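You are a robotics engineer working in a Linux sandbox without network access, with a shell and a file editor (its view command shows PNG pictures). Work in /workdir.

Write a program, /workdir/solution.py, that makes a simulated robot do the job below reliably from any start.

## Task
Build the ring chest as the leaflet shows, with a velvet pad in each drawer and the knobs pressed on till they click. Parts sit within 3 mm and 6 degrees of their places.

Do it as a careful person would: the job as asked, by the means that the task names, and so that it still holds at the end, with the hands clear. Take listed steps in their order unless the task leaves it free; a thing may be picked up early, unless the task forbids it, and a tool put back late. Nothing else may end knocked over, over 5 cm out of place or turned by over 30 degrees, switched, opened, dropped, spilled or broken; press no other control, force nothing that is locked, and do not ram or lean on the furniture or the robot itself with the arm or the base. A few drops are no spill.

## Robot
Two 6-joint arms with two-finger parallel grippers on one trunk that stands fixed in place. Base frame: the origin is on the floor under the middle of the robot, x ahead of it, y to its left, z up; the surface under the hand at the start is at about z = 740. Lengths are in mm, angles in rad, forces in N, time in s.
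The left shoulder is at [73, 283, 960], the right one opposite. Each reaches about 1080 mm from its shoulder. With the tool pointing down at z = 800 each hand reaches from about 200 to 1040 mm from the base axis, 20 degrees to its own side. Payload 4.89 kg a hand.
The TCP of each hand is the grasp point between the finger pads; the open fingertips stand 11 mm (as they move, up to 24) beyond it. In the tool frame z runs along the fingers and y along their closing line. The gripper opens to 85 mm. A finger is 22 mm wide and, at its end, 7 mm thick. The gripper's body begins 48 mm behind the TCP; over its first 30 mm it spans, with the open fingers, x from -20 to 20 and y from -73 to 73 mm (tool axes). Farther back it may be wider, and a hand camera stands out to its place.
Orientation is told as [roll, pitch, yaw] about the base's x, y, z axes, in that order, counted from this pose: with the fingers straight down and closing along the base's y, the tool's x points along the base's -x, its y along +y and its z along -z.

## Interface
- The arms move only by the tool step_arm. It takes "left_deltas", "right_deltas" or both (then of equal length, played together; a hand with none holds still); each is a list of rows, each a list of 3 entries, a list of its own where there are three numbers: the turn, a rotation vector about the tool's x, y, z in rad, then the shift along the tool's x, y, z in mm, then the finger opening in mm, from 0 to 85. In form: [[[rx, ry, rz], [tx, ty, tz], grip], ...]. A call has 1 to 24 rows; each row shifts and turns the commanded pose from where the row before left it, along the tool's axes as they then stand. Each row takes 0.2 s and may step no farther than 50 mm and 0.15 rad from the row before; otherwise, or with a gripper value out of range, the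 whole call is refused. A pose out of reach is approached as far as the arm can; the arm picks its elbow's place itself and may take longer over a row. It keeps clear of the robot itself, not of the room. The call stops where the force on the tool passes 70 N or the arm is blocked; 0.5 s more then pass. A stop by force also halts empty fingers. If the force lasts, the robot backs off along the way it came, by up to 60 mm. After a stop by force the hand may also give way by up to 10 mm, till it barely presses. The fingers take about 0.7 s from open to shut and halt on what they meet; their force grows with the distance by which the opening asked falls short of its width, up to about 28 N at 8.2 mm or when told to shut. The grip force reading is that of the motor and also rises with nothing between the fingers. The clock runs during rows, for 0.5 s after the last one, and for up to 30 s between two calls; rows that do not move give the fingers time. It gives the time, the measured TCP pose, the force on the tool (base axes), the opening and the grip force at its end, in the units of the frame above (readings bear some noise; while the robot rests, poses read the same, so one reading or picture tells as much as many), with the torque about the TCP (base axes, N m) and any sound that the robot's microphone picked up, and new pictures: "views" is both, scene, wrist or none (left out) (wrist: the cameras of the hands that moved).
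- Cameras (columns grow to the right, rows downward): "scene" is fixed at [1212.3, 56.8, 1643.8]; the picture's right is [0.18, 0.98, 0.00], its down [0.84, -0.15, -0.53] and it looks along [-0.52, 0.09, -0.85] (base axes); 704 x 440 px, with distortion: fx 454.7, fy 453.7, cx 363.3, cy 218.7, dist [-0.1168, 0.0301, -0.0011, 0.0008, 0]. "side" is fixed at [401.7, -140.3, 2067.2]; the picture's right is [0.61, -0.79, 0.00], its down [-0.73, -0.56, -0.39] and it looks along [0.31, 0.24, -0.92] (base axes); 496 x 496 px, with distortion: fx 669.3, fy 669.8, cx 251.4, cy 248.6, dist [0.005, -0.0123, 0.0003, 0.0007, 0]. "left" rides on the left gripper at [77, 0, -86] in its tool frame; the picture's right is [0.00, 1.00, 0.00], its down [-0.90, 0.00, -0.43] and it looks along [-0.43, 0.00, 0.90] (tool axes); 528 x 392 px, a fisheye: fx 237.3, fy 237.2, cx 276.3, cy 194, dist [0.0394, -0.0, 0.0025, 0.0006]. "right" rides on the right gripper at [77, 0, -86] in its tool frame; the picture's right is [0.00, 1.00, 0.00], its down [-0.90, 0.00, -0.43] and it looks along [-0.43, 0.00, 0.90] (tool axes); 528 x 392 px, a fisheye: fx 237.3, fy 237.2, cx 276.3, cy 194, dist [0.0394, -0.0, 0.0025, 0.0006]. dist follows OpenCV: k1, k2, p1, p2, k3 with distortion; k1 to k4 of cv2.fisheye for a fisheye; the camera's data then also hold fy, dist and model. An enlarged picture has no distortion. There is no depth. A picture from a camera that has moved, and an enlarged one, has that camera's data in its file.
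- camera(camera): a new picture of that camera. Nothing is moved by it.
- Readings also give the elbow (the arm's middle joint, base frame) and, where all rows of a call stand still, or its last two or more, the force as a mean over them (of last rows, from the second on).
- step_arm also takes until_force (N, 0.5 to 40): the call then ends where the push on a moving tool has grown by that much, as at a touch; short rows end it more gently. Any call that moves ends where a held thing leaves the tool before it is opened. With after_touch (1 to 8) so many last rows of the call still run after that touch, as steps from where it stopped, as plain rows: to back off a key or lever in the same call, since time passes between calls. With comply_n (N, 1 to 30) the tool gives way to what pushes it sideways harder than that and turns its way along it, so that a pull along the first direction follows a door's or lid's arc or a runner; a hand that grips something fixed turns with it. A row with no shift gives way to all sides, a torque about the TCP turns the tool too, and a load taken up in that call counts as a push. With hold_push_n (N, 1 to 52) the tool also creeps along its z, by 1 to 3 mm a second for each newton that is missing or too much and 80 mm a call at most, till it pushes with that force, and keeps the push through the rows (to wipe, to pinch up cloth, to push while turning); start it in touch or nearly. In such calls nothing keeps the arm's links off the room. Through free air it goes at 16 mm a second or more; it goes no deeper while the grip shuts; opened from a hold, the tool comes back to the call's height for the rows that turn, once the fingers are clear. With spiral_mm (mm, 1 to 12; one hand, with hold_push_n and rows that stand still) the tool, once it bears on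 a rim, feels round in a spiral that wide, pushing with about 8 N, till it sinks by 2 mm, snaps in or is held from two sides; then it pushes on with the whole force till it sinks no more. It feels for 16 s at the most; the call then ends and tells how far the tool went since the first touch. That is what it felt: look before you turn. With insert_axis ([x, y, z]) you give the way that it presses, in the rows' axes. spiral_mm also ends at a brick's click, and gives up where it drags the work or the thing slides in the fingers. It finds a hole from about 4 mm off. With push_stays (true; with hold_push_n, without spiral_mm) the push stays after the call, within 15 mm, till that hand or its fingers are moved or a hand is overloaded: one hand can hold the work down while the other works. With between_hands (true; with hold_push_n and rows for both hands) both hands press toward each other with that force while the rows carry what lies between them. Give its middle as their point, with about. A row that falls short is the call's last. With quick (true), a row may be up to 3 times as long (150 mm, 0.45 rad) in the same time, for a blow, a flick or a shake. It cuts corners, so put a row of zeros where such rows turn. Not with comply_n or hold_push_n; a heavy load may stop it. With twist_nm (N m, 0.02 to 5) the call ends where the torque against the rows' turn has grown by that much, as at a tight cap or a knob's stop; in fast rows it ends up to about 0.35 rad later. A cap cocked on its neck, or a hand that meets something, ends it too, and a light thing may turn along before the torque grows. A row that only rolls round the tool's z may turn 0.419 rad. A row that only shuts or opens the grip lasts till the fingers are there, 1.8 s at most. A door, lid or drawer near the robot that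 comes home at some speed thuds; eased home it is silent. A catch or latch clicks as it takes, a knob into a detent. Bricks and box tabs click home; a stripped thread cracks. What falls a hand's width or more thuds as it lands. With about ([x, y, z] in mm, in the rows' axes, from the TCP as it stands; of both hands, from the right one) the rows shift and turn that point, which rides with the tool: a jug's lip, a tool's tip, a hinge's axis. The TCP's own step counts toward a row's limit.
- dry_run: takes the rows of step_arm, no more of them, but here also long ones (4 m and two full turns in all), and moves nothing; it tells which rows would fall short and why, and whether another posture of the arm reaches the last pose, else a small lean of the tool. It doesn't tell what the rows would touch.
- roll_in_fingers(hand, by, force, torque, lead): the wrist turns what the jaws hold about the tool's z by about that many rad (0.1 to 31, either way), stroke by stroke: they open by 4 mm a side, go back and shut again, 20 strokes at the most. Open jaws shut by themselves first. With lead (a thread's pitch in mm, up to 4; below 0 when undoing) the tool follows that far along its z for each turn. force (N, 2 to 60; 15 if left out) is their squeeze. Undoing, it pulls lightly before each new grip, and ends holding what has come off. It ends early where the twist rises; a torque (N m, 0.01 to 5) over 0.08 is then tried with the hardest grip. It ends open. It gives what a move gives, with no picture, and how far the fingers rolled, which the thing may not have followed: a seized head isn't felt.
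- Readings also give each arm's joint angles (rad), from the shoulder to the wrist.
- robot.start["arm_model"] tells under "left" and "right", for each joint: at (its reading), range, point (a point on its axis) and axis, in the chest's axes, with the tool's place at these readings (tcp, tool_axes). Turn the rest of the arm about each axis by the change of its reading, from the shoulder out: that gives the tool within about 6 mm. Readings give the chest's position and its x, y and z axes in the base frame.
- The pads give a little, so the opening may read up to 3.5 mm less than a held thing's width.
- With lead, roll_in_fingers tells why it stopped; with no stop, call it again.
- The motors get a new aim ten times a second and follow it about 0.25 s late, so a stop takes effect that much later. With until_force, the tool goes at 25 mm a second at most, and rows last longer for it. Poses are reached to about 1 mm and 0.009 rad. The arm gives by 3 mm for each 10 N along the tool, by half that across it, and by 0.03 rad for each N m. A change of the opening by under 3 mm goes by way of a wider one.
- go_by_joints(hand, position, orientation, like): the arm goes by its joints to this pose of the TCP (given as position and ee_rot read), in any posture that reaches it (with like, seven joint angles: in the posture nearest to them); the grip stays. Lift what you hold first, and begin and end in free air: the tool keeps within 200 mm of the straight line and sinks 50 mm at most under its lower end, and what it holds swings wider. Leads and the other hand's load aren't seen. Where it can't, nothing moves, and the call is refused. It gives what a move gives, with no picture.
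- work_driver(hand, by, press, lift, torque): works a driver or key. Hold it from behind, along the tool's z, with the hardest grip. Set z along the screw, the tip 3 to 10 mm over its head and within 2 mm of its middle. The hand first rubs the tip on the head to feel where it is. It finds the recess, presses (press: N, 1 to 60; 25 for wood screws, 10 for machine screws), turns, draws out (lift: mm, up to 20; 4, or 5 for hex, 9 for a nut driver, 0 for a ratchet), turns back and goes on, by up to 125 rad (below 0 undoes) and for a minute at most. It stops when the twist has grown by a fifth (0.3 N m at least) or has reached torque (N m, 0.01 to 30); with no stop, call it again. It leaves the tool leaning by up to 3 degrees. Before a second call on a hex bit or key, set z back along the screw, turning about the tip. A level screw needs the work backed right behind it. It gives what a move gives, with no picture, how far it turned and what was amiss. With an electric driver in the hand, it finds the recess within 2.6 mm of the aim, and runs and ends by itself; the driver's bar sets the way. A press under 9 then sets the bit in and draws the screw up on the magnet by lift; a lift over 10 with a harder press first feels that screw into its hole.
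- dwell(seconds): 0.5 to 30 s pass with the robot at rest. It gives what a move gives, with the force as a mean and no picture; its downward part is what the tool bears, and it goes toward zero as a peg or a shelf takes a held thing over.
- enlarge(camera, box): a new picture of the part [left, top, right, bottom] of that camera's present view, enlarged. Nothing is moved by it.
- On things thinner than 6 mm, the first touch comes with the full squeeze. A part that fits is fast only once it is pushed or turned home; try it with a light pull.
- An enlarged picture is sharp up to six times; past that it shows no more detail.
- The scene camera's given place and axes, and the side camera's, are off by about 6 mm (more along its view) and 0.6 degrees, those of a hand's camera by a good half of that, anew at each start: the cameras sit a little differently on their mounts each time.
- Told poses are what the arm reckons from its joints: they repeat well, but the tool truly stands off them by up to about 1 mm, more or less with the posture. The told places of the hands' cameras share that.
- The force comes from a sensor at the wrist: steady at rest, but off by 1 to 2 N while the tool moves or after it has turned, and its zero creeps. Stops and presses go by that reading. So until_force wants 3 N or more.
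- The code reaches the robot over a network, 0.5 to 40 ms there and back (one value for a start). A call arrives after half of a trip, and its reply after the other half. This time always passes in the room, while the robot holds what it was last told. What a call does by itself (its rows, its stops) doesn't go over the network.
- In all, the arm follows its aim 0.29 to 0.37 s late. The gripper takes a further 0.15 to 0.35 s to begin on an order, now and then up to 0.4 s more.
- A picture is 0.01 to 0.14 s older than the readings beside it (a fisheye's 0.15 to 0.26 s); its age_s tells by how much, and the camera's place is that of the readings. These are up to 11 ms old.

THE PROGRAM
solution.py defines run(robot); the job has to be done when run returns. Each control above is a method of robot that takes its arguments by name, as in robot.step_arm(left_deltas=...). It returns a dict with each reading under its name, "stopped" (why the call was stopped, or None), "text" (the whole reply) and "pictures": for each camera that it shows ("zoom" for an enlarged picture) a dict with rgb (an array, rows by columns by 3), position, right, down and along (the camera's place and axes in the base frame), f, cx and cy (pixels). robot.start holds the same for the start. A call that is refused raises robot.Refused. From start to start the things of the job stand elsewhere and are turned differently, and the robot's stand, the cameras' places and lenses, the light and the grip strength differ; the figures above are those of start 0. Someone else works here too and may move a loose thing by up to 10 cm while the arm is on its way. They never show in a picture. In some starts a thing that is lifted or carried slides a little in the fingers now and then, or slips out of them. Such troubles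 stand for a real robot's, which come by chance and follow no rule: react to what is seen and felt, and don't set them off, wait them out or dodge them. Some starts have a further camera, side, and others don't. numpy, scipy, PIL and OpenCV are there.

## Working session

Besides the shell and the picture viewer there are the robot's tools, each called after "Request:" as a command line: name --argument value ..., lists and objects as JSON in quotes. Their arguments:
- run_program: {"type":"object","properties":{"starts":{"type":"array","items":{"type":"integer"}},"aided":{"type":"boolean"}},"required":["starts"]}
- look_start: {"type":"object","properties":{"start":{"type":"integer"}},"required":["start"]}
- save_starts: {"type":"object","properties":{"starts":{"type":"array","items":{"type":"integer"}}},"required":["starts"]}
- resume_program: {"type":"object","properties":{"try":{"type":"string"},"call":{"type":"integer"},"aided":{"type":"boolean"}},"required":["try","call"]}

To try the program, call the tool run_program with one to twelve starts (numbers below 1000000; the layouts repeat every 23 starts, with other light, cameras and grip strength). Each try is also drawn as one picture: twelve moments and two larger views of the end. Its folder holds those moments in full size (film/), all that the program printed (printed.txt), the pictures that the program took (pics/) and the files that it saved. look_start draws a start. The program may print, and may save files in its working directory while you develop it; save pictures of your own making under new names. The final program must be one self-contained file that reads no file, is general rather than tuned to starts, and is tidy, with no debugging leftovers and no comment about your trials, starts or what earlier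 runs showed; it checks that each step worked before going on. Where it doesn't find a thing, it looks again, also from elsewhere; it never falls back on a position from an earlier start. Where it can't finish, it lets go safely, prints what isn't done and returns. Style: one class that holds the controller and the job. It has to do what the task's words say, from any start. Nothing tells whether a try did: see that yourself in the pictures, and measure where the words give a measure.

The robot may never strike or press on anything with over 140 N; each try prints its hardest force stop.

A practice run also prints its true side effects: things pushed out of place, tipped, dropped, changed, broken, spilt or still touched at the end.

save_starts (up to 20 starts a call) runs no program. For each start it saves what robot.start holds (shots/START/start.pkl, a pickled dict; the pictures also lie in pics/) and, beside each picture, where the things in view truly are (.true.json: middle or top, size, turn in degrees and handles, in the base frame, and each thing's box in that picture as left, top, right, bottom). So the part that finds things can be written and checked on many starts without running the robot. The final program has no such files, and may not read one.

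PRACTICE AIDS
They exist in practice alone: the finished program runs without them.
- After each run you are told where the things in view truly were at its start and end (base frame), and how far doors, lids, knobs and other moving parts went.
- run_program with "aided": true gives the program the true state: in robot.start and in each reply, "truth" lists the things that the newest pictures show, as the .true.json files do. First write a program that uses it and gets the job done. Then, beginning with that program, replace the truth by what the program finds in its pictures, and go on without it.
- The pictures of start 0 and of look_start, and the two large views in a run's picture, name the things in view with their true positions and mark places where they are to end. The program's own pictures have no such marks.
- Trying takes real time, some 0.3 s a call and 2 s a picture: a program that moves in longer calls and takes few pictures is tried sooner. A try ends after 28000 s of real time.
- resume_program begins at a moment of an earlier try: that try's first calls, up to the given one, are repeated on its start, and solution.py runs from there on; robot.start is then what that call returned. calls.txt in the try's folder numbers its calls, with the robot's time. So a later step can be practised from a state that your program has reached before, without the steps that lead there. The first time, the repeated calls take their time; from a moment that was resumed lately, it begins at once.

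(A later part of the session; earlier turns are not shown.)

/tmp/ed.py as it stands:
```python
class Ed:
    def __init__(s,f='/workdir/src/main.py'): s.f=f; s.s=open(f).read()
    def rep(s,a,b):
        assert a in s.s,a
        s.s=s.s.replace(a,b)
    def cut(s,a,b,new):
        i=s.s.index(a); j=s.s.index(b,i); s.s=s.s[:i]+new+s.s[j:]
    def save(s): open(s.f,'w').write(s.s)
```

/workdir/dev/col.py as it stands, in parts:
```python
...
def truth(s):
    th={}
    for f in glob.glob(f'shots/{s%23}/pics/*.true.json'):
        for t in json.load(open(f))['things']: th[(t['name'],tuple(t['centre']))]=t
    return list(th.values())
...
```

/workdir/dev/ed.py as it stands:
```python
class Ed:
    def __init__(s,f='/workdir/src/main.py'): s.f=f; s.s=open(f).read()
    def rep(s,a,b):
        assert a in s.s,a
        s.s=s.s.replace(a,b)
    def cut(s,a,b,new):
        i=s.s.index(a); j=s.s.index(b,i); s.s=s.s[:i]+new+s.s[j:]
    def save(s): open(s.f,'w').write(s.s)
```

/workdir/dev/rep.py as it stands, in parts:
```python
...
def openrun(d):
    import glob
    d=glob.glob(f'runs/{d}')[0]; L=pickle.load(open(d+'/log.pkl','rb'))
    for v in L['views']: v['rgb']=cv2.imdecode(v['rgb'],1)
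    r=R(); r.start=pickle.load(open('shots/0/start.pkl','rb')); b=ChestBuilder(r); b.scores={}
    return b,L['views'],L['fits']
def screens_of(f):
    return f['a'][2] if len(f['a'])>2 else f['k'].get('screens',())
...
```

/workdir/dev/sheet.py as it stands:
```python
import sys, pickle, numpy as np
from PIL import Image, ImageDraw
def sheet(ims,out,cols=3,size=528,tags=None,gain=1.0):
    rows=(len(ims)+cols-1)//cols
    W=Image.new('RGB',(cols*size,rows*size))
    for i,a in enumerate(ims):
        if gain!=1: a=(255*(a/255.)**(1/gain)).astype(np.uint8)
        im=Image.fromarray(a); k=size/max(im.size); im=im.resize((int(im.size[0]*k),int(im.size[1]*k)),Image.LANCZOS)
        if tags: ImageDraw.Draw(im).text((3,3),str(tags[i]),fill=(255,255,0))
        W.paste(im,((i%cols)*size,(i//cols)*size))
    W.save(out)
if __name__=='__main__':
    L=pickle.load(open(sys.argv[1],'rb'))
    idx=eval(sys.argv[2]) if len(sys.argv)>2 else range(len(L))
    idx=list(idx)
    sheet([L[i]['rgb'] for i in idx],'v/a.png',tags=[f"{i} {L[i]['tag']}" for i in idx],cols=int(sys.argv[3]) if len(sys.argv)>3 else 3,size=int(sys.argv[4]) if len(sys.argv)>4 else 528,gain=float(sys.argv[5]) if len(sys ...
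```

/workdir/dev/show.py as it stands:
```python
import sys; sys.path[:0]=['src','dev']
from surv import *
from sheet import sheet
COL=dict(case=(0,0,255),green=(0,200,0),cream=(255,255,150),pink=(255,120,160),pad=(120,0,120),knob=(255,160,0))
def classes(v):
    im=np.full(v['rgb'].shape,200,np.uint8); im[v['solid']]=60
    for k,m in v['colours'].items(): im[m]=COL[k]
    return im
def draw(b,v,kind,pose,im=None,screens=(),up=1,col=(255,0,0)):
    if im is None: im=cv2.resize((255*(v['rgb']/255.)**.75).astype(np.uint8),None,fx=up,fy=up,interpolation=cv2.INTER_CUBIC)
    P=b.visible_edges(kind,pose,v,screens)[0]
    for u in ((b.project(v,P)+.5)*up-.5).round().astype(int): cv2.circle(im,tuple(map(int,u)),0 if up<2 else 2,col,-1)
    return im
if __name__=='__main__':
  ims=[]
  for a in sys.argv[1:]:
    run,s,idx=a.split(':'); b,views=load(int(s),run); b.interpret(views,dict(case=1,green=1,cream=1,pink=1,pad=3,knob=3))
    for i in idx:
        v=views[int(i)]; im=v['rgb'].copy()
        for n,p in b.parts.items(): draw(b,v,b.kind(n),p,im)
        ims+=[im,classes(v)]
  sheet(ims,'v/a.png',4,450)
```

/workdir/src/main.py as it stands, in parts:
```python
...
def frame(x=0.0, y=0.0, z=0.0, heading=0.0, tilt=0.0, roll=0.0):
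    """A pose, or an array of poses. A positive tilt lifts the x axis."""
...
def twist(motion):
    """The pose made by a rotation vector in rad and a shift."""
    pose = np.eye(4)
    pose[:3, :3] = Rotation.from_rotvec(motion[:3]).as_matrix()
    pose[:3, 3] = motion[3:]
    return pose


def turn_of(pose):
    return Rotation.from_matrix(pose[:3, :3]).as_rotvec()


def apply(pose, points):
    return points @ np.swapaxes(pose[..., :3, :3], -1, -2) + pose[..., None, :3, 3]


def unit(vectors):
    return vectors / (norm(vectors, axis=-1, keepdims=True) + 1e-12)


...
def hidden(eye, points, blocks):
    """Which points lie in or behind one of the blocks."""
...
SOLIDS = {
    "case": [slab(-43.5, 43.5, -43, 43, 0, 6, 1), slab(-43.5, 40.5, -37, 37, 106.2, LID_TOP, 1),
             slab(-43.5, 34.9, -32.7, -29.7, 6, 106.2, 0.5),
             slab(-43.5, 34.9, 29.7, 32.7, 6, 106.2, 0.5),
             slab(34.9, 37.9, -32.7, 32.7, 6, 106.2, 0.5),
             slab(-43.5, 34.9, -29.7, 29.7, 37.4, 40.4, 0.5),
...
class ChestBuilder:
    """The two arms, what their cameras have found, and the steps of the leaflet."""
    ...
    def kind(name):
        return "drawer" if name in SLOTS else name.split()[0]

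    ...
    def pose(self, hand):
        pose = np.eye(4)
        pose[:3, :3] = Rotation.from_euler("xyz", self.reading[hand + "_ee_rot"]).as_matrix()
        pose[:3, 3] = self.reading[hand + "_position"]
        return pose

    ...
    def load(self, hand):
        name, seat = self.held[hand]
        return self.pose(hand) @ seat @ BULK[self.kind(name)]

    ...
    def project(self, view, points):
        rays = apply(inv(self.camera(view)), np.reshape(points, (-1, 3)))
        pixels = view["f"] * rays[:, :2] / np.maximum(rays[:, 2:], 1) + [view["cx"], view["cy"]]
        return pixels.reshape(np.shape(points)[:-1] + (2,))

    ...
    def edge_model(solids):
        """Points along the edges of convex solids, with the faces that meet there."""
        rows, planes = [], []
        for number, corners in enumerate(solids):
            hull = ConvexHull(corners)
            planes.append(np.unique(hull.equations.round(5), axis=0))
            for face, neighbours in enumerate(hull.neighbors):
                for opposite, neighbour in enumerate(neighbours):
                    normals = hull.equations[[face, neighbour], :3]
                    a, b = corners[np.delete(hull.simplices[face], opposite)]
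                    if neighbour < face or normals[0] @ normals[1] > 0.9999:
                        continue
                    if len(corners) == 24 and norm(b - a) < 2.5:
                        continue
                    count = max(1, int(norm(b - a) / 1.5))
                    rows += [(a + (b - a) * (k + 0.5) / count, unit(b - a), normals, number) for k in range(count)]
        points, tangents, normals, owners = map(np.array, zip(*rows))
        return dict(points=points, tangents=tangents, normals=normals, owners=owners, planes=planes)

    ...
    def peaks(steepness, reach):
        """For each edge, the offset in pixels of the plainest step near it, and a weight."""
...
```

View /workdir/v/a.png

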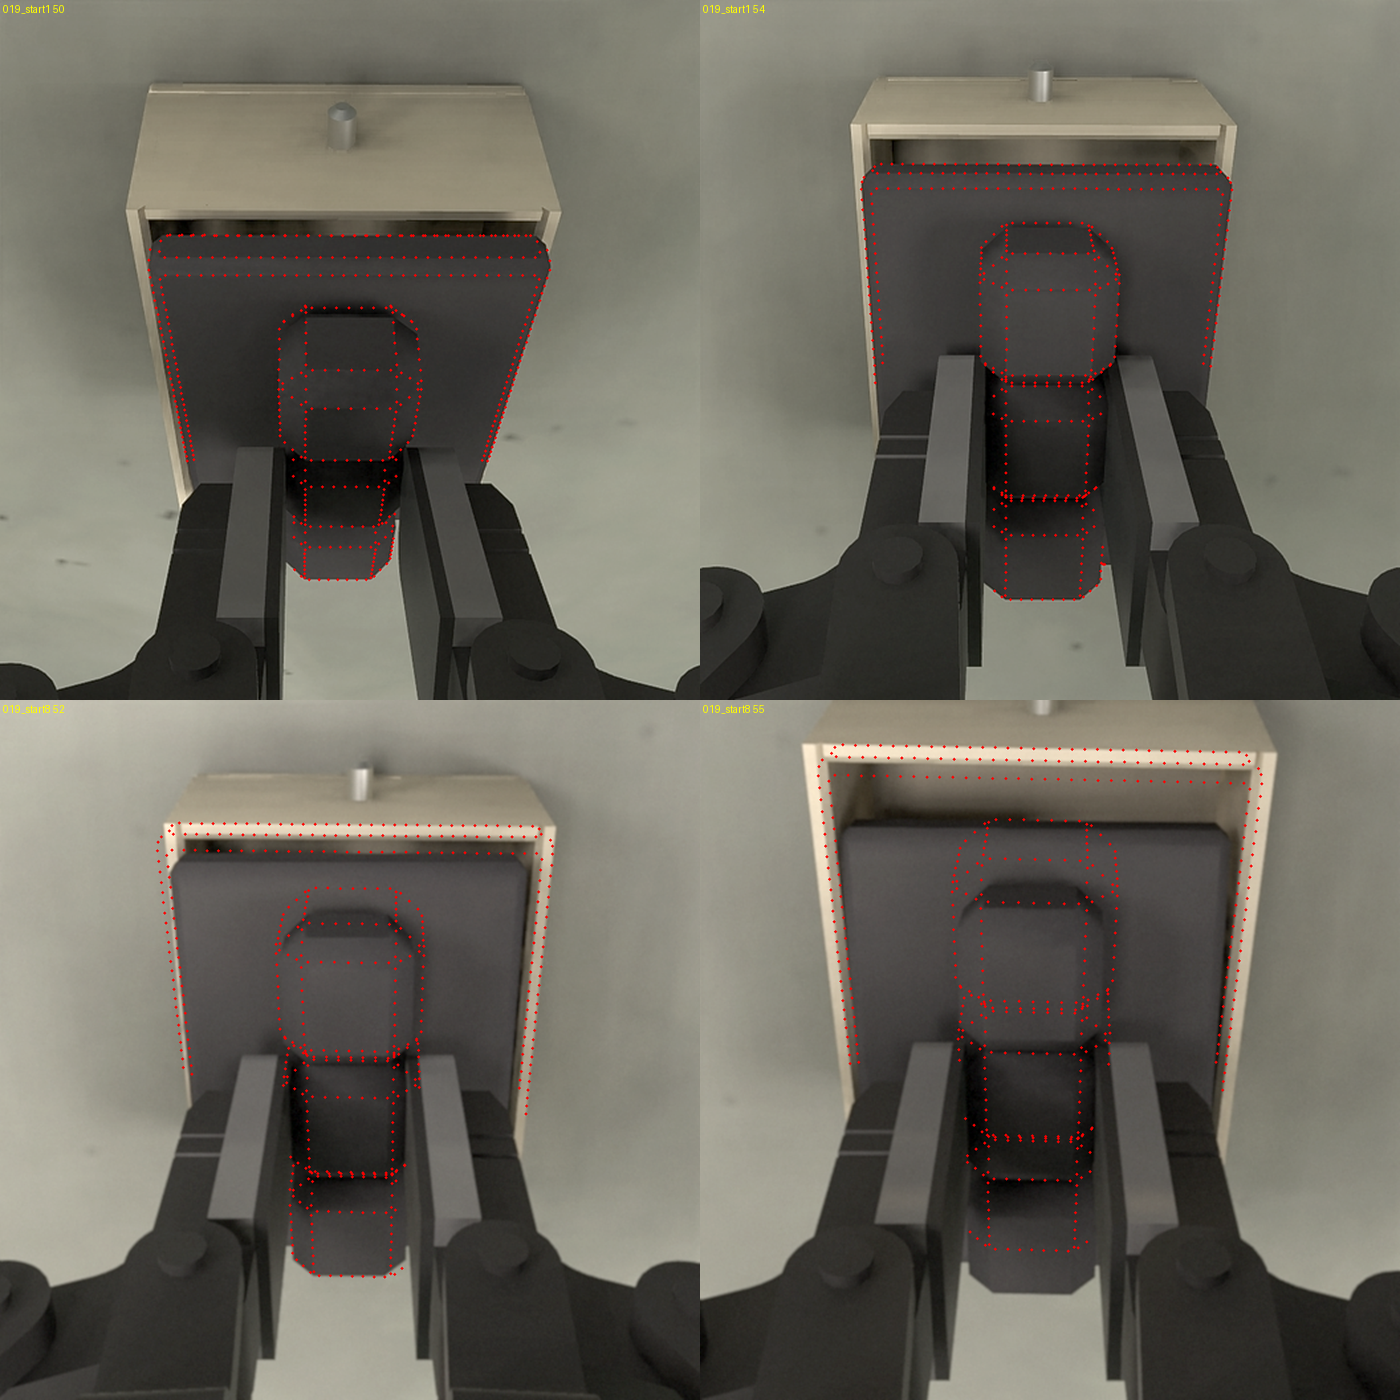

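```bash
cd /workdir && cat > dev/newfit.py <<'E'
import sys; sys.path[:0]=['src','dev']
from main import *
class N(ChestBuilder):
    SAT=8; K=4; GATE=True
    def visible_edges(self, kind, pose, view, screens):
        solids = self.solids(kind)
        key = np.vstack(solids).tobytes()
        if key not in self.edges:
            self.edges[key] = self.edge_model(solids)
        model = self.edges[key]
        eye = self.camera(view)[:3, 3]
        points, normals = model["points"], model["normals"]
        rays = unit(apply(inv(pose), eye[None]) - points)
        facing = (normals @ rays[:, :, None])[..., 0] > 0
        outline = facing[:, 0] != facing[:, 1]
        sharp = (normals[:, 0] * normals[:, 1]).sum(1) < 0.95
        keep = np.nonzero(outline | (sharp & facing[:, 0]))[0]
        for number, planes in enumerate(model["planes"]):
            slope = rays[keep] @ planes[:, :3].T + 1e-12
            distance = -(points[keep] @ planes[:, :3].T + planes[:, 3] - 0.05) / slope
            enter = np.where(slope < 0, distance, -np.inf).max(1)
            leave = np.where(slope > 0, distance, np.inf).min(1)
            keep = keep[(enter >= leave) | (leave < 0.3) | (model["owners"][keep] == number)]
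        placed = apply(pose, points[keep])
        shown = ~hidden(eye, placed, np.concatenate([view["screens"], np.reshape(screens, (-1, 4, 4))]))
        shown &= placed[:, 2] > self.level[view["hand"]] + 1.2
        pixels = self.project(view, placed)
        shown &= ((pixels > 4) & (pixels < np.array(view["rgb"].shape[1::-1]) - 5)).all(1)
        keep = keep[shown]
        tangents = np.cross(normals[keep].sum(1), rays[keep])
        tangents = model["tangents"][keep] * np.sign((tangents * model["tangents"][keep]).sum(1, keepdims=True) + 1e-9)
        return placed[shown], tangents @ pose[:3, :3].T, outline[keep]

    def scan_edges(self, view, points, tangents, pivot, reach, dark=False):
        pixels = self.project(view, points)
        along = unit(self.project(view, points + 0.1 * tangents) - pixels)
        normals = along[:, ::-1] * [-1, 1]
        offsets = np.arange(-2 * reach - 2, 2 * reach + 3) / 2
        if "smooth" not in view:
            view["smooth"] = cv2.GaussianBlur(view["rgb"].astype(np.float32), (0, 0), 0.8)
        profile = 0
        for shift in range(-2, 3):
            places = (pixels + shift * along)[:, None] + offsets[:, None] * normals[:, None]
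            profile += cv2.remap(view["smooth"], places.astype(np.float32), None, cv2.INTER_LINEAR,
                                 borderMode=cv2.BORDER_REPLICATE) / 5
        steepness = norm(profile[:, 3:-1] - profile[:, 1:-3], axis=2)
        if dark:
            light = profile.sum(2)
            steepness *= light[:, 3:-1] - light[:, 1:-3] > -12
        camera = self.camera(view)
        rays = apply(inv(camera), points)
        push = np.c_[normals, -(normals * rays[:, :2]).sum(1) / rays[:, 2]] * view["f"] / rays[:, 2:]
        push = push @ camera[:3, :3].T @ pivot[:3, :3]
        return steepness, np.c_[np.cross(apply(inv(pivot), points), push), push]
E
cat > /tmp/t.py <<'E'
import sys,time; sys.path[:0]=['src','dev']
from rep import *
from newfit import N
b,V,F=openrun('019_start1'); b.__class__=N
f=F[54]; b.mount=dict(f['mount']); b.level=dict(f['level']); v=V[f['views'][0]]
P,T,O=b.visible_edges('pad',f['out'][0],v,())
px=b.project(v,P); al=unit(b.project(v,P+.1*T)-px); n=al[:,::-1]*[-1,1]
g=v['rgb'].sum(2).astype(float)
a=lambda q:g[q[:,1].round().astype(int),q[:,0].round().astype(int)]
d=a(px+3*n)-a(px-3*n); print(np.percentile(d[O],[5,25,50,75,95]),np.percentile(d[~O],[5,25,50,75,95]),O.sum(),len(O),v['rgb'].shape,v['f'])
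E
python3 /tmp/t.py
```

```text
[-285. -166.  -56.    4.   37.] [-25.5  -2.    7.   25.   44. ] 161 452 (528, 528, 3) 666.9
```

```bash
cd /workdir && python3 - <<'E'
import sys; sys.path[:0]=['dev']
from ed import Ed
e=Ed('dev/newfit.py')
e.rep("np.cross(normals[keep].sum(1), rays[keep])","np.cross(rays[keep], normals[keep].sum(1))")
e.rep("""            light = profile.sum(2)
            steepness *= light[:, 3:-1] - light[:, 1:-3] > -12
""","""            inner = profile.sum(2)[:, :-4]
            steepness[inner > 1.5 * np.median(inner[:, 0]) + 15] = -self.PEN
""")
e.s+='''
    PEN=4; TRI=1500
    def fit(self, kind, pose, view, freedom, reach, screens=(), pivot=None):
        pivot = frame(*pose[:3, 3]) if pivot is None else pivot
        freedom = np.array(freedom)
        dark = self.GATE and self.kind(kind) == "pad"
        def scan(motion, span):
            placed = pivot @ twist(motion) @ inv(pivot) @ pose
            points, tangents, outline = self.visible_edges(kind, placed, view, screens)
            if outline.sum() < 12:
                return None
            scale = view["f"] / norm(points.mean(0) - self.camera(view)[:3, 3])
            pixels = max(span * scale, 1.5)
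            return (*self.scan_edges(view, points, tangents, pivot, int(1.5 * pixels) + 1, dark), outline, pixels)
        first = scan(np.zeros(6), reach)
        if first is None:
            return pose, 0.0
        best = -9, pose, 0.0
        for moved in self.search(first[0], first[1], first[2], freedom, first[3]):
            for span in (self.S0 * reach ** .5, 0.5, 0.4, 0.3, 0.3):
                seen = scan(moved, span)
                if seen is None:
                    break
                steepness, slopes, outline, pixels = seen
                offsets, weights = self.peaks(steepness, pixels)
                prior, change = freedom ** -2.0, np.zeros(6)
                for _ in range(5):
                    trust = weights / (1 + (3 * (offsets - slopes @ change) / pixels) ** 2) / pixels
                    change = np.linalg.solve(slopes.T * trust @ slopes + np.diag(prior),
                                             slopes.T * trust @ offsets - prior * moved)
                moved = moved + change
            else:
                hits = np.clip(4 * weights, 0, 1) * np.exp(-0.5 * (2 * offsets / pixels) ** 2) - (steepness[:, steepness.shape[1] // 2] < 0)
                merit = np.average(hits, weights=self.WI + outline) - self.PR * ((moved / freedom) ** 2).sum()
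                if merit > best[0]:
                    best = merit, pivot @ twist(moved) @ inv(pivot) @ pose, np.mean(((weights > 0.1) & (abs(offsets) < pixels))[outline])
        self.merit = best[0]
        return best[1:]
    WI=.5; PR=.004; S0=.45
    def search(self, steepness, slopes, outline, freedom, reach):
        some = np.linspace(0, len(slopes) - 1, min(len(slopes), 300)).astype(int)
        response, slopes = np.clip((steepness[some] - 2) / self.SAT, -1, 1) * (self.WI + outline[some, None]), slopes[some]
        middle = response.shape[1] // 2
        spread = np.minimum(freedom, 0.4 * reach / np.sqrt((slopes ** 2).mean(0) + 1e-9))
        dice = np.random.default_rng(0)
        rounds = [(share, gaussian_filter1d(response, max(0.2 * share * reach, 1), axis=1)) for share in (1, 0.5, 0.25, 0.12, 0.06)]
        def merit(trials, blurred):
            columns = (2 * trials @ slopes.T + middle).round().astype(int).clip(0, 2 * middle)
            return blurred[np.arange(len(slopes)), columns].mean(1) - self.PR * ((trials / freedom) ** 2).sum(1)
        best = np.zeros((1, 6))
        for share, blurred in rounds:
            trials = np.vstack([best, dice.choice(best, self.TRI) + dice.normal(size=(self.TRI, 6)) * spread * share])
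            trials = trials[np.argsort(-merit(trials, blurred))]
            moves = trials @ slopes[::4].T
            left, picks = np.ones(len(trials), bool), []
            while left.any() and len(picks) < 12:
                picks.append(left.argmax())
                left &= (moves - moves[picks[-1]]).std(1) > max(0.12 * share * reach, self.SEP)
            best = trials[picks]
        return [np.zeros(6), *best[:self.K]]
    SEP=1.5
'''
e.save()
E
cat > dev/fitset.py <<'E'
import sys,time,glob; sys.path[:0]=['src','dev']
from rep import *
from newfit import N
TIGHT=np.array([0.006, 0.3, 0.006, 5, 0.3, 5])
def dist(kind,a,c):
    P=np.vstack(SOLIDS[ChestBuilder.kind(kind)]); return norm(apply(a,P)-apply(c,P),axis=1).max()
def args(f):
    a=list(f['a'])
    if np.shape(a[0])==(6,) and np.allclose(a[0],[0.02, 0.3, 0.02, 5, 0.5, 5]): a[0]=TIGHT
    return a
def prep(b,f):
    b.closed=f.get('closed',set()); b.knobbed=f.get('knobbed',set()); b.mount=dict(f['mount0']); b.level=dict(f['level'])
if __name__=='__main__':
  ims=[];tags=[];t=time.time();n=0
  for d in sorted(glob.glob('runs/019*')):
    b,V,F=openrun(d[5:]); b.__class__=N
    for i,f in enumerate(F):
        if 'kind' not in f or ChestBuilder.kind(f['kind'])=='case': continue
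        prep(b,f); v=V[f['views'][0]]; o,m=b.fit(f['kind'],f['pose'],v,*args(f),**f['k']); e=dist(f['kind'],o,f['out'][0]); n+=1
        if e>0.8: print(d[9:],i,f['kind'],'%.2f -> %.2f merit %.2f moved %.1f'%(f['out'][1],m,b.merit,e),(inv(f['pose'])@o)[:3,3],np.degrees(turn_of(inv(f['pose'])@o)))
  print(n,time.time()-t)
E
python3 dev/fitset.py
```

```text
start0 6 pad 0.88 -> 0.70 merit 0.55 moved 4.1 [-1.51 -1.4   3.14] [ 0.13  0.3  -0.12]
start0 7 pad 0.67 -> 0.79 merit 0.56 moved 3.8 [ 4.88 -9.59  5.52] [-0.33  0.16  0.1 ]
start0 86 knob 1.00 -> 0.97 merit 0.82 moved 2.8 [-0.91 -0.29 -0.68] [-0.09  7.06  0.06]
start0 107 knob 1.00 -> 0.97 merit 0.81 moved 2.5 [-1.92  0.01 -0.92] [ 0.06  6.87 -0.04]
start1 50 pad 0.70 -> 0.85 merit 0.64 moved 5.9 [-1.35 -0.08 -6.41] [-0.01  3.67  0.04]
start1 51 cream 0.34 -> 0.74 merit 0.66 moved 2.6 [ 1.63 -0.41  0.  ] [-0.    0.   -0.37]
start1 87 green 0.71 -> 0.77 merit 0.65 moved 1.8 [-0.    0.12  0.17] [-0.    0.01  0.04]
start1 102 knob 1.00 -> 1.00 merit 0.75 moved 2.9 [-2.39  0.1  -1.07] [ 0.15  8.27 -0.07]
start1 112 knob 1.00 -> 1.00 merit 0.76 moved 3.5 [-2.68  0.1  -1.48] [ 0.1   9.21 -0.04]
start10 7 pad 0.68 -> 0.79 merit 0.59 moved 6.2 [2.37 1.7  5.  ] [-0.17  0.02  0.68]
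start10 67 green 0.53 -> 0.55 merit 0.46 moved 2.0 [ 1.92 -0.45  0.34] [ 0.    0.02 -0.07]
start10 75 knob 0.96 -> 0.97 merit 0.76 moved 3.0 [-2.46 -0.01 -0.33] [-0.05  9.21  0.04]
start10 95 knob 0.96 -> 0.96 merit 0.76 moved 3.0 [-2.49 -0.02 -0.45] [-0.04  9.25 -0.  ]
start2 2 pad 0.70 -> 0.83 merit 0.64 moved 5.0 [-3.76 -3.22 -0.96] [ 0.33 -0.17 -0.  ]
start2 11 pad 0.81 -> 0.91 merit 0.61 moved 2.6 [-0.27  0.14 -0.5 ] [-0.01 -0.07 -0.68]
start2 12 green 0.50 -> 0.54 merit 0.40 moved 2.5 [ 0.72 -1.14 -0.13] [ 0.   -0.   -0.09]
start3 6 pad 0.73 -> 0.79 merit 0.67 moved 1.6 [ 0.34  0.37 -0.12] [0.01 0.12 0.07]
start8 52 pad 0.58 -> 0.72 merit 0.42 moved 13.0 [-0.67  0.46 -5.04] [0.3  0.77 0.17]
start8 54 pad 0.50 -> 0.45 merit 0.11 moved 25.5 [15.77 -0.5  -0.13] [ -0.21 -25.69   0.43]
start8 55 pad 0.63 -> 0.66 merit 0.29 moved 9.4 [ 7.49 -0.48 -6.8 ] [-0.27 -5.23  0.79]
start8 56 pad 0.57 -> 0.69 merit 0.34 moved 12.6 [ 6.11 -0.24 -5.72] [ 0.06 -3.99 -0.02]
start8 114 knob 1.00 -> 0.97 merit 0.80 moved 3.6 [-2.58 -0.01 -1.52] [-0.03  9.2  -0.03]
385 75.13990235328674
```

```bash
cd /workdir && cat > dev/cmp.py <<'E'
from fitset import *
ims=[];tags=[]
for a in sys.argv[1:]:
    d,i=a.split(':'); b,V,F=openrun(d); b.__class__=N; f=F[int(i)]; prep(b,f); v=V[f['views'][0]]
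    o,m=b.fit(f['kind'],f['pose'],v,*args(f),**f['k'])
    im=draw(b,v,f['kind'],f['out'][0],screens=screens_of(f),up=2); im=draw(b,v,f['kind'],o,im,screens=screens_of(f),up=2,col=(0,255,255)); ims.append(im); tags.append(f"{a} red {f['out'][1]:.2f} cyan {m:.2f}")
sheet(ims,'v/a.png',3,600,tags)
E
python3 dev/cmp.py 019_start0:6 019_start10:7 019_start2:2 019_start1:112 019_start2:11 019_start8:52
```

```text
(no output)
```

View /workdir/v/a.png

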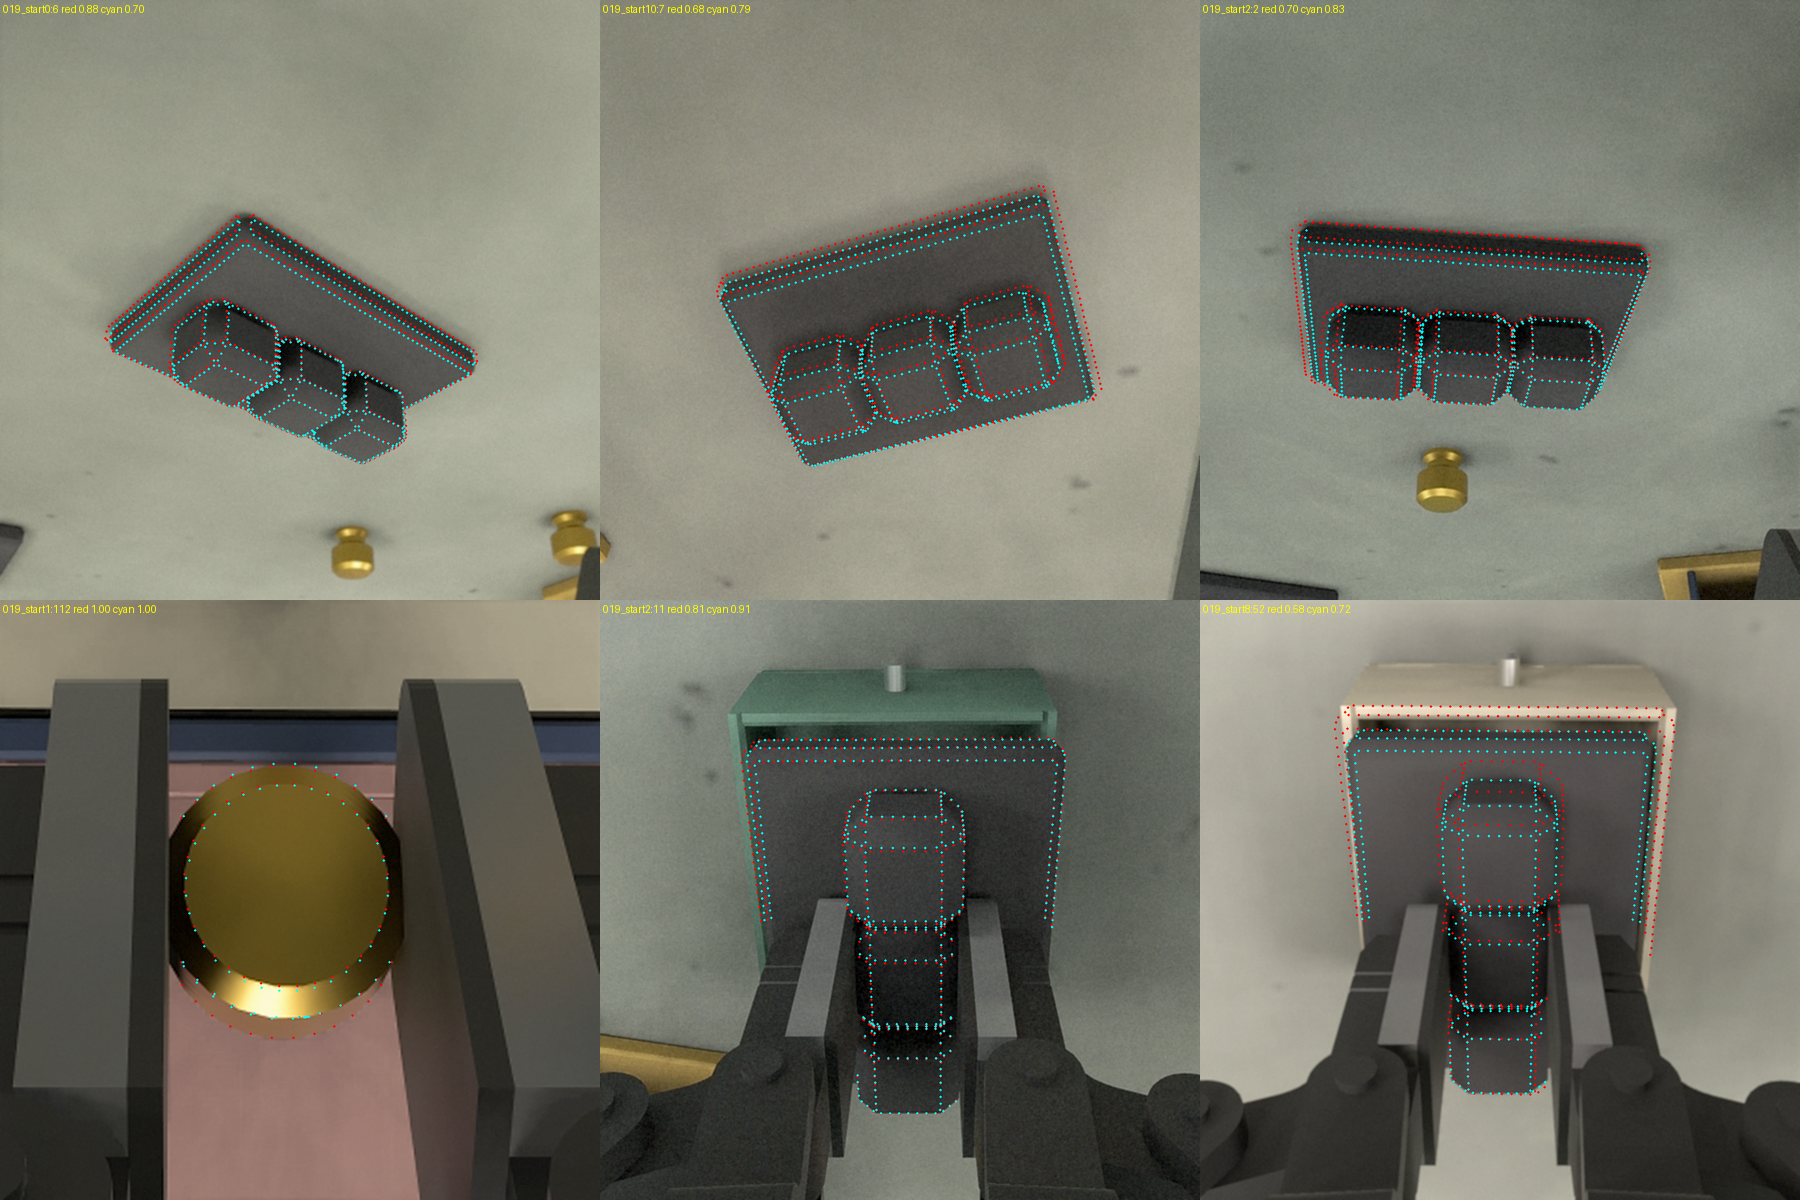

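```bash
cd /workdir && python3 - <<'E'
import sys; sys.path[:0]=['dev']
from ed import Ed
e=Ed('dev/newfit.py')
e.rep("hits = np.clip(4 * weights, 0, 1) * np.exp","hits = (np.clip(4 * weights, 0, 1) * (1 - self.ST) + self.ST * weights) * np.exp")
e.rep("- self.PR * ((moved / freedom) ** 2).sum()\n","- self.PR * ((moved / freedom) ** 2).sum() + self.STAY * np.exp(-np.mean((slopes @ moved / pixels) ** 2) / 4)\n")
e.rep("WI=.5;","STAY=.05; ST=.4; WI=.5;")
e.save()
E
cat > dev/mktruth.py <<'E'
from fitset import *
NEW={'start10:7','start2:2','start1:50','start1:51','start2:11','start8:52'}; DROP={'start0:7','start1:87','start10:67','start2:12','start3:6','start8:53','start8:54','start8:55','start8:56'}
out=[]
for d in sorted(glob.glob('runs/019*')):
    b,V,F=openrun(d[5:]); b.__class__=N; b.ST=0; b.STAY=0
    for i,f in enumerate(F):
        k=f'{d[9:]}:{i}'
        if 'kind' not in f or k in DROP or ChestBuilder.kind(f['kind'])=='case' or len(f['a'])>3: continue
        if f['kind']=='drawer' and i%5: continue
        prep(b,f); v=V[f['views'][0]]
        T=b.fit(f['kind'],f['pose'],v,*args(f),**f['k'])[0] if k in NEW else f['out'][0]
        out.append((k,f,{a:c for a,c in v.items() if a!='smooth'},T))
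pickle.dump(out,open('/tmp/truth.pkl','wb')); print(len(out))
E
cat > dev/tune.py <<'E'
from fitset import *
import collections,multiprocessing as mp
cv2.setNumThreads(1)
D=pickle.load(open('/tmp/truth.pkl','rb')); b,_,_=openrun('019_start2'); b.__class__=N
def one(a):
    j,opts=a; k,f,v,T=D[j]; b.__dict__.update(opts); prep(b,f); A=args(f); rng=np.random.default_rng(j); res=[]; kind=ChestBuilder.kind(f['kind'])
    typ='hand' if 'pivot' in f['k'] else 'loose' if A[0][5]==10 else 'table'
    for r in range(3):
        if r==0: p=f['pose']
        elif typ=='hand':
            tcp=v['pose']; p=frame(z=rng.uniform(1,8))@tcp@frame(rng.normal(),0,rng.normal(),tilt=rng.normal()*4)@inv(tcp)@T
        else: p=frame(*rng.normal(size=2)*(1.6 if typ=='table' else 3))@T@frame(heading=rng.normal()*1.2*(kind!='knob'))
        o,m=b.fit(f['kind'],p,v,*A,**f['k'])
        P=np.vstack(SOLIDS[kind])
        if typ=='loose': e=norm(b.project(v,apply(o,P))-b.project(v,apply(T,P)),axis=1).max()/v['f']*170*1.5
        elif kind=='knob': e=max(norm(apply(o,np.array([[0,0,0.],[0,0,15]]))-apply(T,np.array([[0,0,0.],[0,0,15]])),axis=1))
        else: e=dist(kind,o,T)
        res.append((kind+' '+typ+(' moved' if r else ''),e>1,k,e,m))
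    return res
if __name__=='__main__':
  base={k:getattr(N,k) for k in dir(N) if k.isupper()}
  for s in sys.argv[1:]:
    opts=dict(base,**eval(f'dict({s})')); t=time.time()
    with mp.Pool(2) as p: R=sum(p.map(one,[(j,opts) for j in range(len(D))]),[])
    c=collections.defaultdict(list)
    for r in R: c[r[0]].append(r[1])
    print(s,'|',sum(r[1] for r in R),'|',', '.join(f'{k} {sum(v)}/{len(v)}' for k,v in sorted(c.items()) if sum(v)),'%.0fs'%(time.time()-t))
    if len(sys.argv)==2: print([(r[2],r[0],round(float(r[3]),1),round(float(r[4]),2)) for r in R if r[1]])
E
export OMP_NUM_THREADS=1 OPENBLAS_NUM_THREADS=1; python3 dev/mktruth.py && python3 dev/tune.py ""
```

```text
196
 | 48 | drawer hand moved 2/52, knob hand 7/24, knob hand moved 35/48, pad loose 1/30, pad loose moved 3/60 54s
[('start0:6', 'pad loose', 1.7, 0.7), ('start0:6', 'pad loose moved', 1.3, 0.86), ('start0:86', 'knob hand', 2.3, 0.97), ('start0:86', 'knob hand moved', 2.4, 0.97), ('start0:86', 'knob hand moved', 2.1, 0.97), ('start0:87', 'knob hand moved', 10.0, 0.67), ('start0:87', 'knob hand moved', 9.3, 0.87), ('start0:96', 'knob hand moved', 2.1, 1.0), ('start0:97', 'knob hand moved', 2.3, 0.97), ('start0:97', 'knob hand moved', 7.6, 0.87), ('start0:106', 'knob hand moved', 7.2, 0.39), ('start0:107', 'knob hand', 2.1, 0.97), ('start0:107', 'knob hand moved', 6.2, 0.75), ('start0:107', 'knob hand moved', 9.3, 0.0), ('start1:91', 'knob hand moved', 19.2, 0.25), ('start1:92', 'knob hand moved', 14.3, 0.42), ('start1:101', 'knob hand moved', 3.5, 1.0), ('start1:101', 'knob hand moved', 3.5, 1.0), ('start1:102', 'knob hand', 2.5, 1.0), ('start1:102', 'knob hand moved', 4.0, 0.36), ('start1:111', 'knob hand moved', 1.7, 0.54), ('start1:111', 'knob hand moved', 8.4, 0.89), ('start1:112', 'knob hand',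 2.9, 1.0), ('start1:112', 'knob hand moved', 9.3, 0.65), ('start1:112', 'knob hand moved', 2.7, 1.0), ('start10:74', 'knob hand moved', 12.7, 0.18), ('start10:75', 'knob hand', 2.6, 0.97), ('start10:75', 'knob hand moved', 7.6, 0.89), ('start10:75', 'knob hand moved', 2.6, 0.97), ('start10:84', 'knob hand moved', 7.6, 0.18), ('start10:85', 'knob hand moved', 2.6, 0.96), ('start10:94', 'knob hand moved', 3.3, 0.96), ('start10:95', 'knob hand', 2.6, 0.96), ('start10:95', 'knob hand moved', 6.9, 0.96), ('start2:7', 'pad loose moved', 1.9, 0.74), ('start2:7', 'pad loose moved', 1.9, 0.74), ('start3:30', 'drawer hand moved', 4.0, 0.57), ('start8:40', 'drawer hand moved', 2.2, 0.79), ('start8:93', 'knob hand moved', 11.7, 0.32), ('start8:94', 'knob hand moved', 2.9, 0.97), ('start8:103', 'knob hand moved', 23.2, 0.36), ('start8:103', 'knob hand moved', 6.9, 1.0), ('start8:104', 'knob hand moved', 2.5, 0.97), ('start8:104', 'knob hand moved', 15.8, 0.5), ('start8:113', 'knob hand moved', 18.6, 0.75), ('start8:113', 'knob hand moved', 3.5, 0.96), ('start8:114', 'knob hand', 3.0, 0.97), ('start8:114', 'knob hand moved', 3.0, 0.97)]
```

```bash
cd /workdir && python3 - <<'E'
import sys; sys.path[:0]=['dev']
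from ed import Ed
e=Ed('dev/tune.py')
e.rep("        o,m=b.fit(f['kind'],p,v,*A,**f['k'])\n","""        if kind=='knob' and typ=='hand':
            fr=TIGHT*[1,b.KT/.3,1,1,1,1]; fits=[]
            for dx in b.DX:
                o,m=b.fit('knob',p@frame(dx),v,fr,b.KR,**f['k']); fits.append((b.merit if m else -9,m,o))
            _,m,o=max(fits,key=lambda t:t[0])
        else: o,m=b.fit(f['kind'],p,v,*A,**f['k'])
""")
e.rep("p=frame(z=rng.uniform(1,8))@tcp@frame(rng.normal(),0,rng.normal(),tilt=rng.normal()*4)@inv(tcp)@T","p=frame(z=rng.uniform(1,8))@tcp@frame(rng.normal(),0,rng.normal(),tilt=rng.normal()*4)@inv(tcp)@T if kind!='knob' else T@(frame(rng.uniform(-6,6),0,9) if r==1 else frame(rng.normal(),0,9+rng.uniform(0,6)))@frame(tilt=rng.normal()*3)@frame(z=-9)")
e.rep("D=pickle.load(open('/tmp/truth.pkl','rb'));","import os; D=[d for d in pickle.load(open('/tmp/truth.pkl','rb')) if os.environ.get('K','') in d[1]['kind']];")
e.rep("e=max(norm(apply(o,np.array([[0,0,0.],[0,0,15]]))-apply(T,np.array([[0,0,0.],[0,0,15]])),axis=1))","e=norm((inv(T)@o)[:3,3]*[1,1,.4])")
e.save()
e=Ed('dev/newfit.py'); e.rep("STAY=.05;","KT=.04; KR=3; DX=(0,-3,3,-6,6); STAY=.05;"); e.save()
E
export OMP_NUM_THREADS=1 OPENBLAS_NUM_THREADS=1; K=knob python3 dev/tune.py "" "STAY=0" "STAY=0,KT=.025" "STAY=0,KT=.06" "STAY=0,WI=1" "STAY=0,ST=0" "STAY=0,KR=2"
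```

```text
 | 3 | knob hand moved 2/48, knob table moved 1/26 12s
STAY=0 | 3 | knob hand moved 2/48, knob table moved 1/26 12s
STAY=0,KT=.025 | 3 | knob hand moved 2/48, knob table moved 1/26 12s
STAY=0,KT=.06 | 1 | knob table moved 1/26 12s
STAY=0,WI=1 | 2 | knob hand moved 1/48, knob table moved 1/26 12s
STAY=0,ST=0 | 3 | knob hand moved 2/48, knob table moved 1/26 12s
STAY=0,KR=2 | 2 | knob hand moved 1/48, knob table moved 1/26 12s
```

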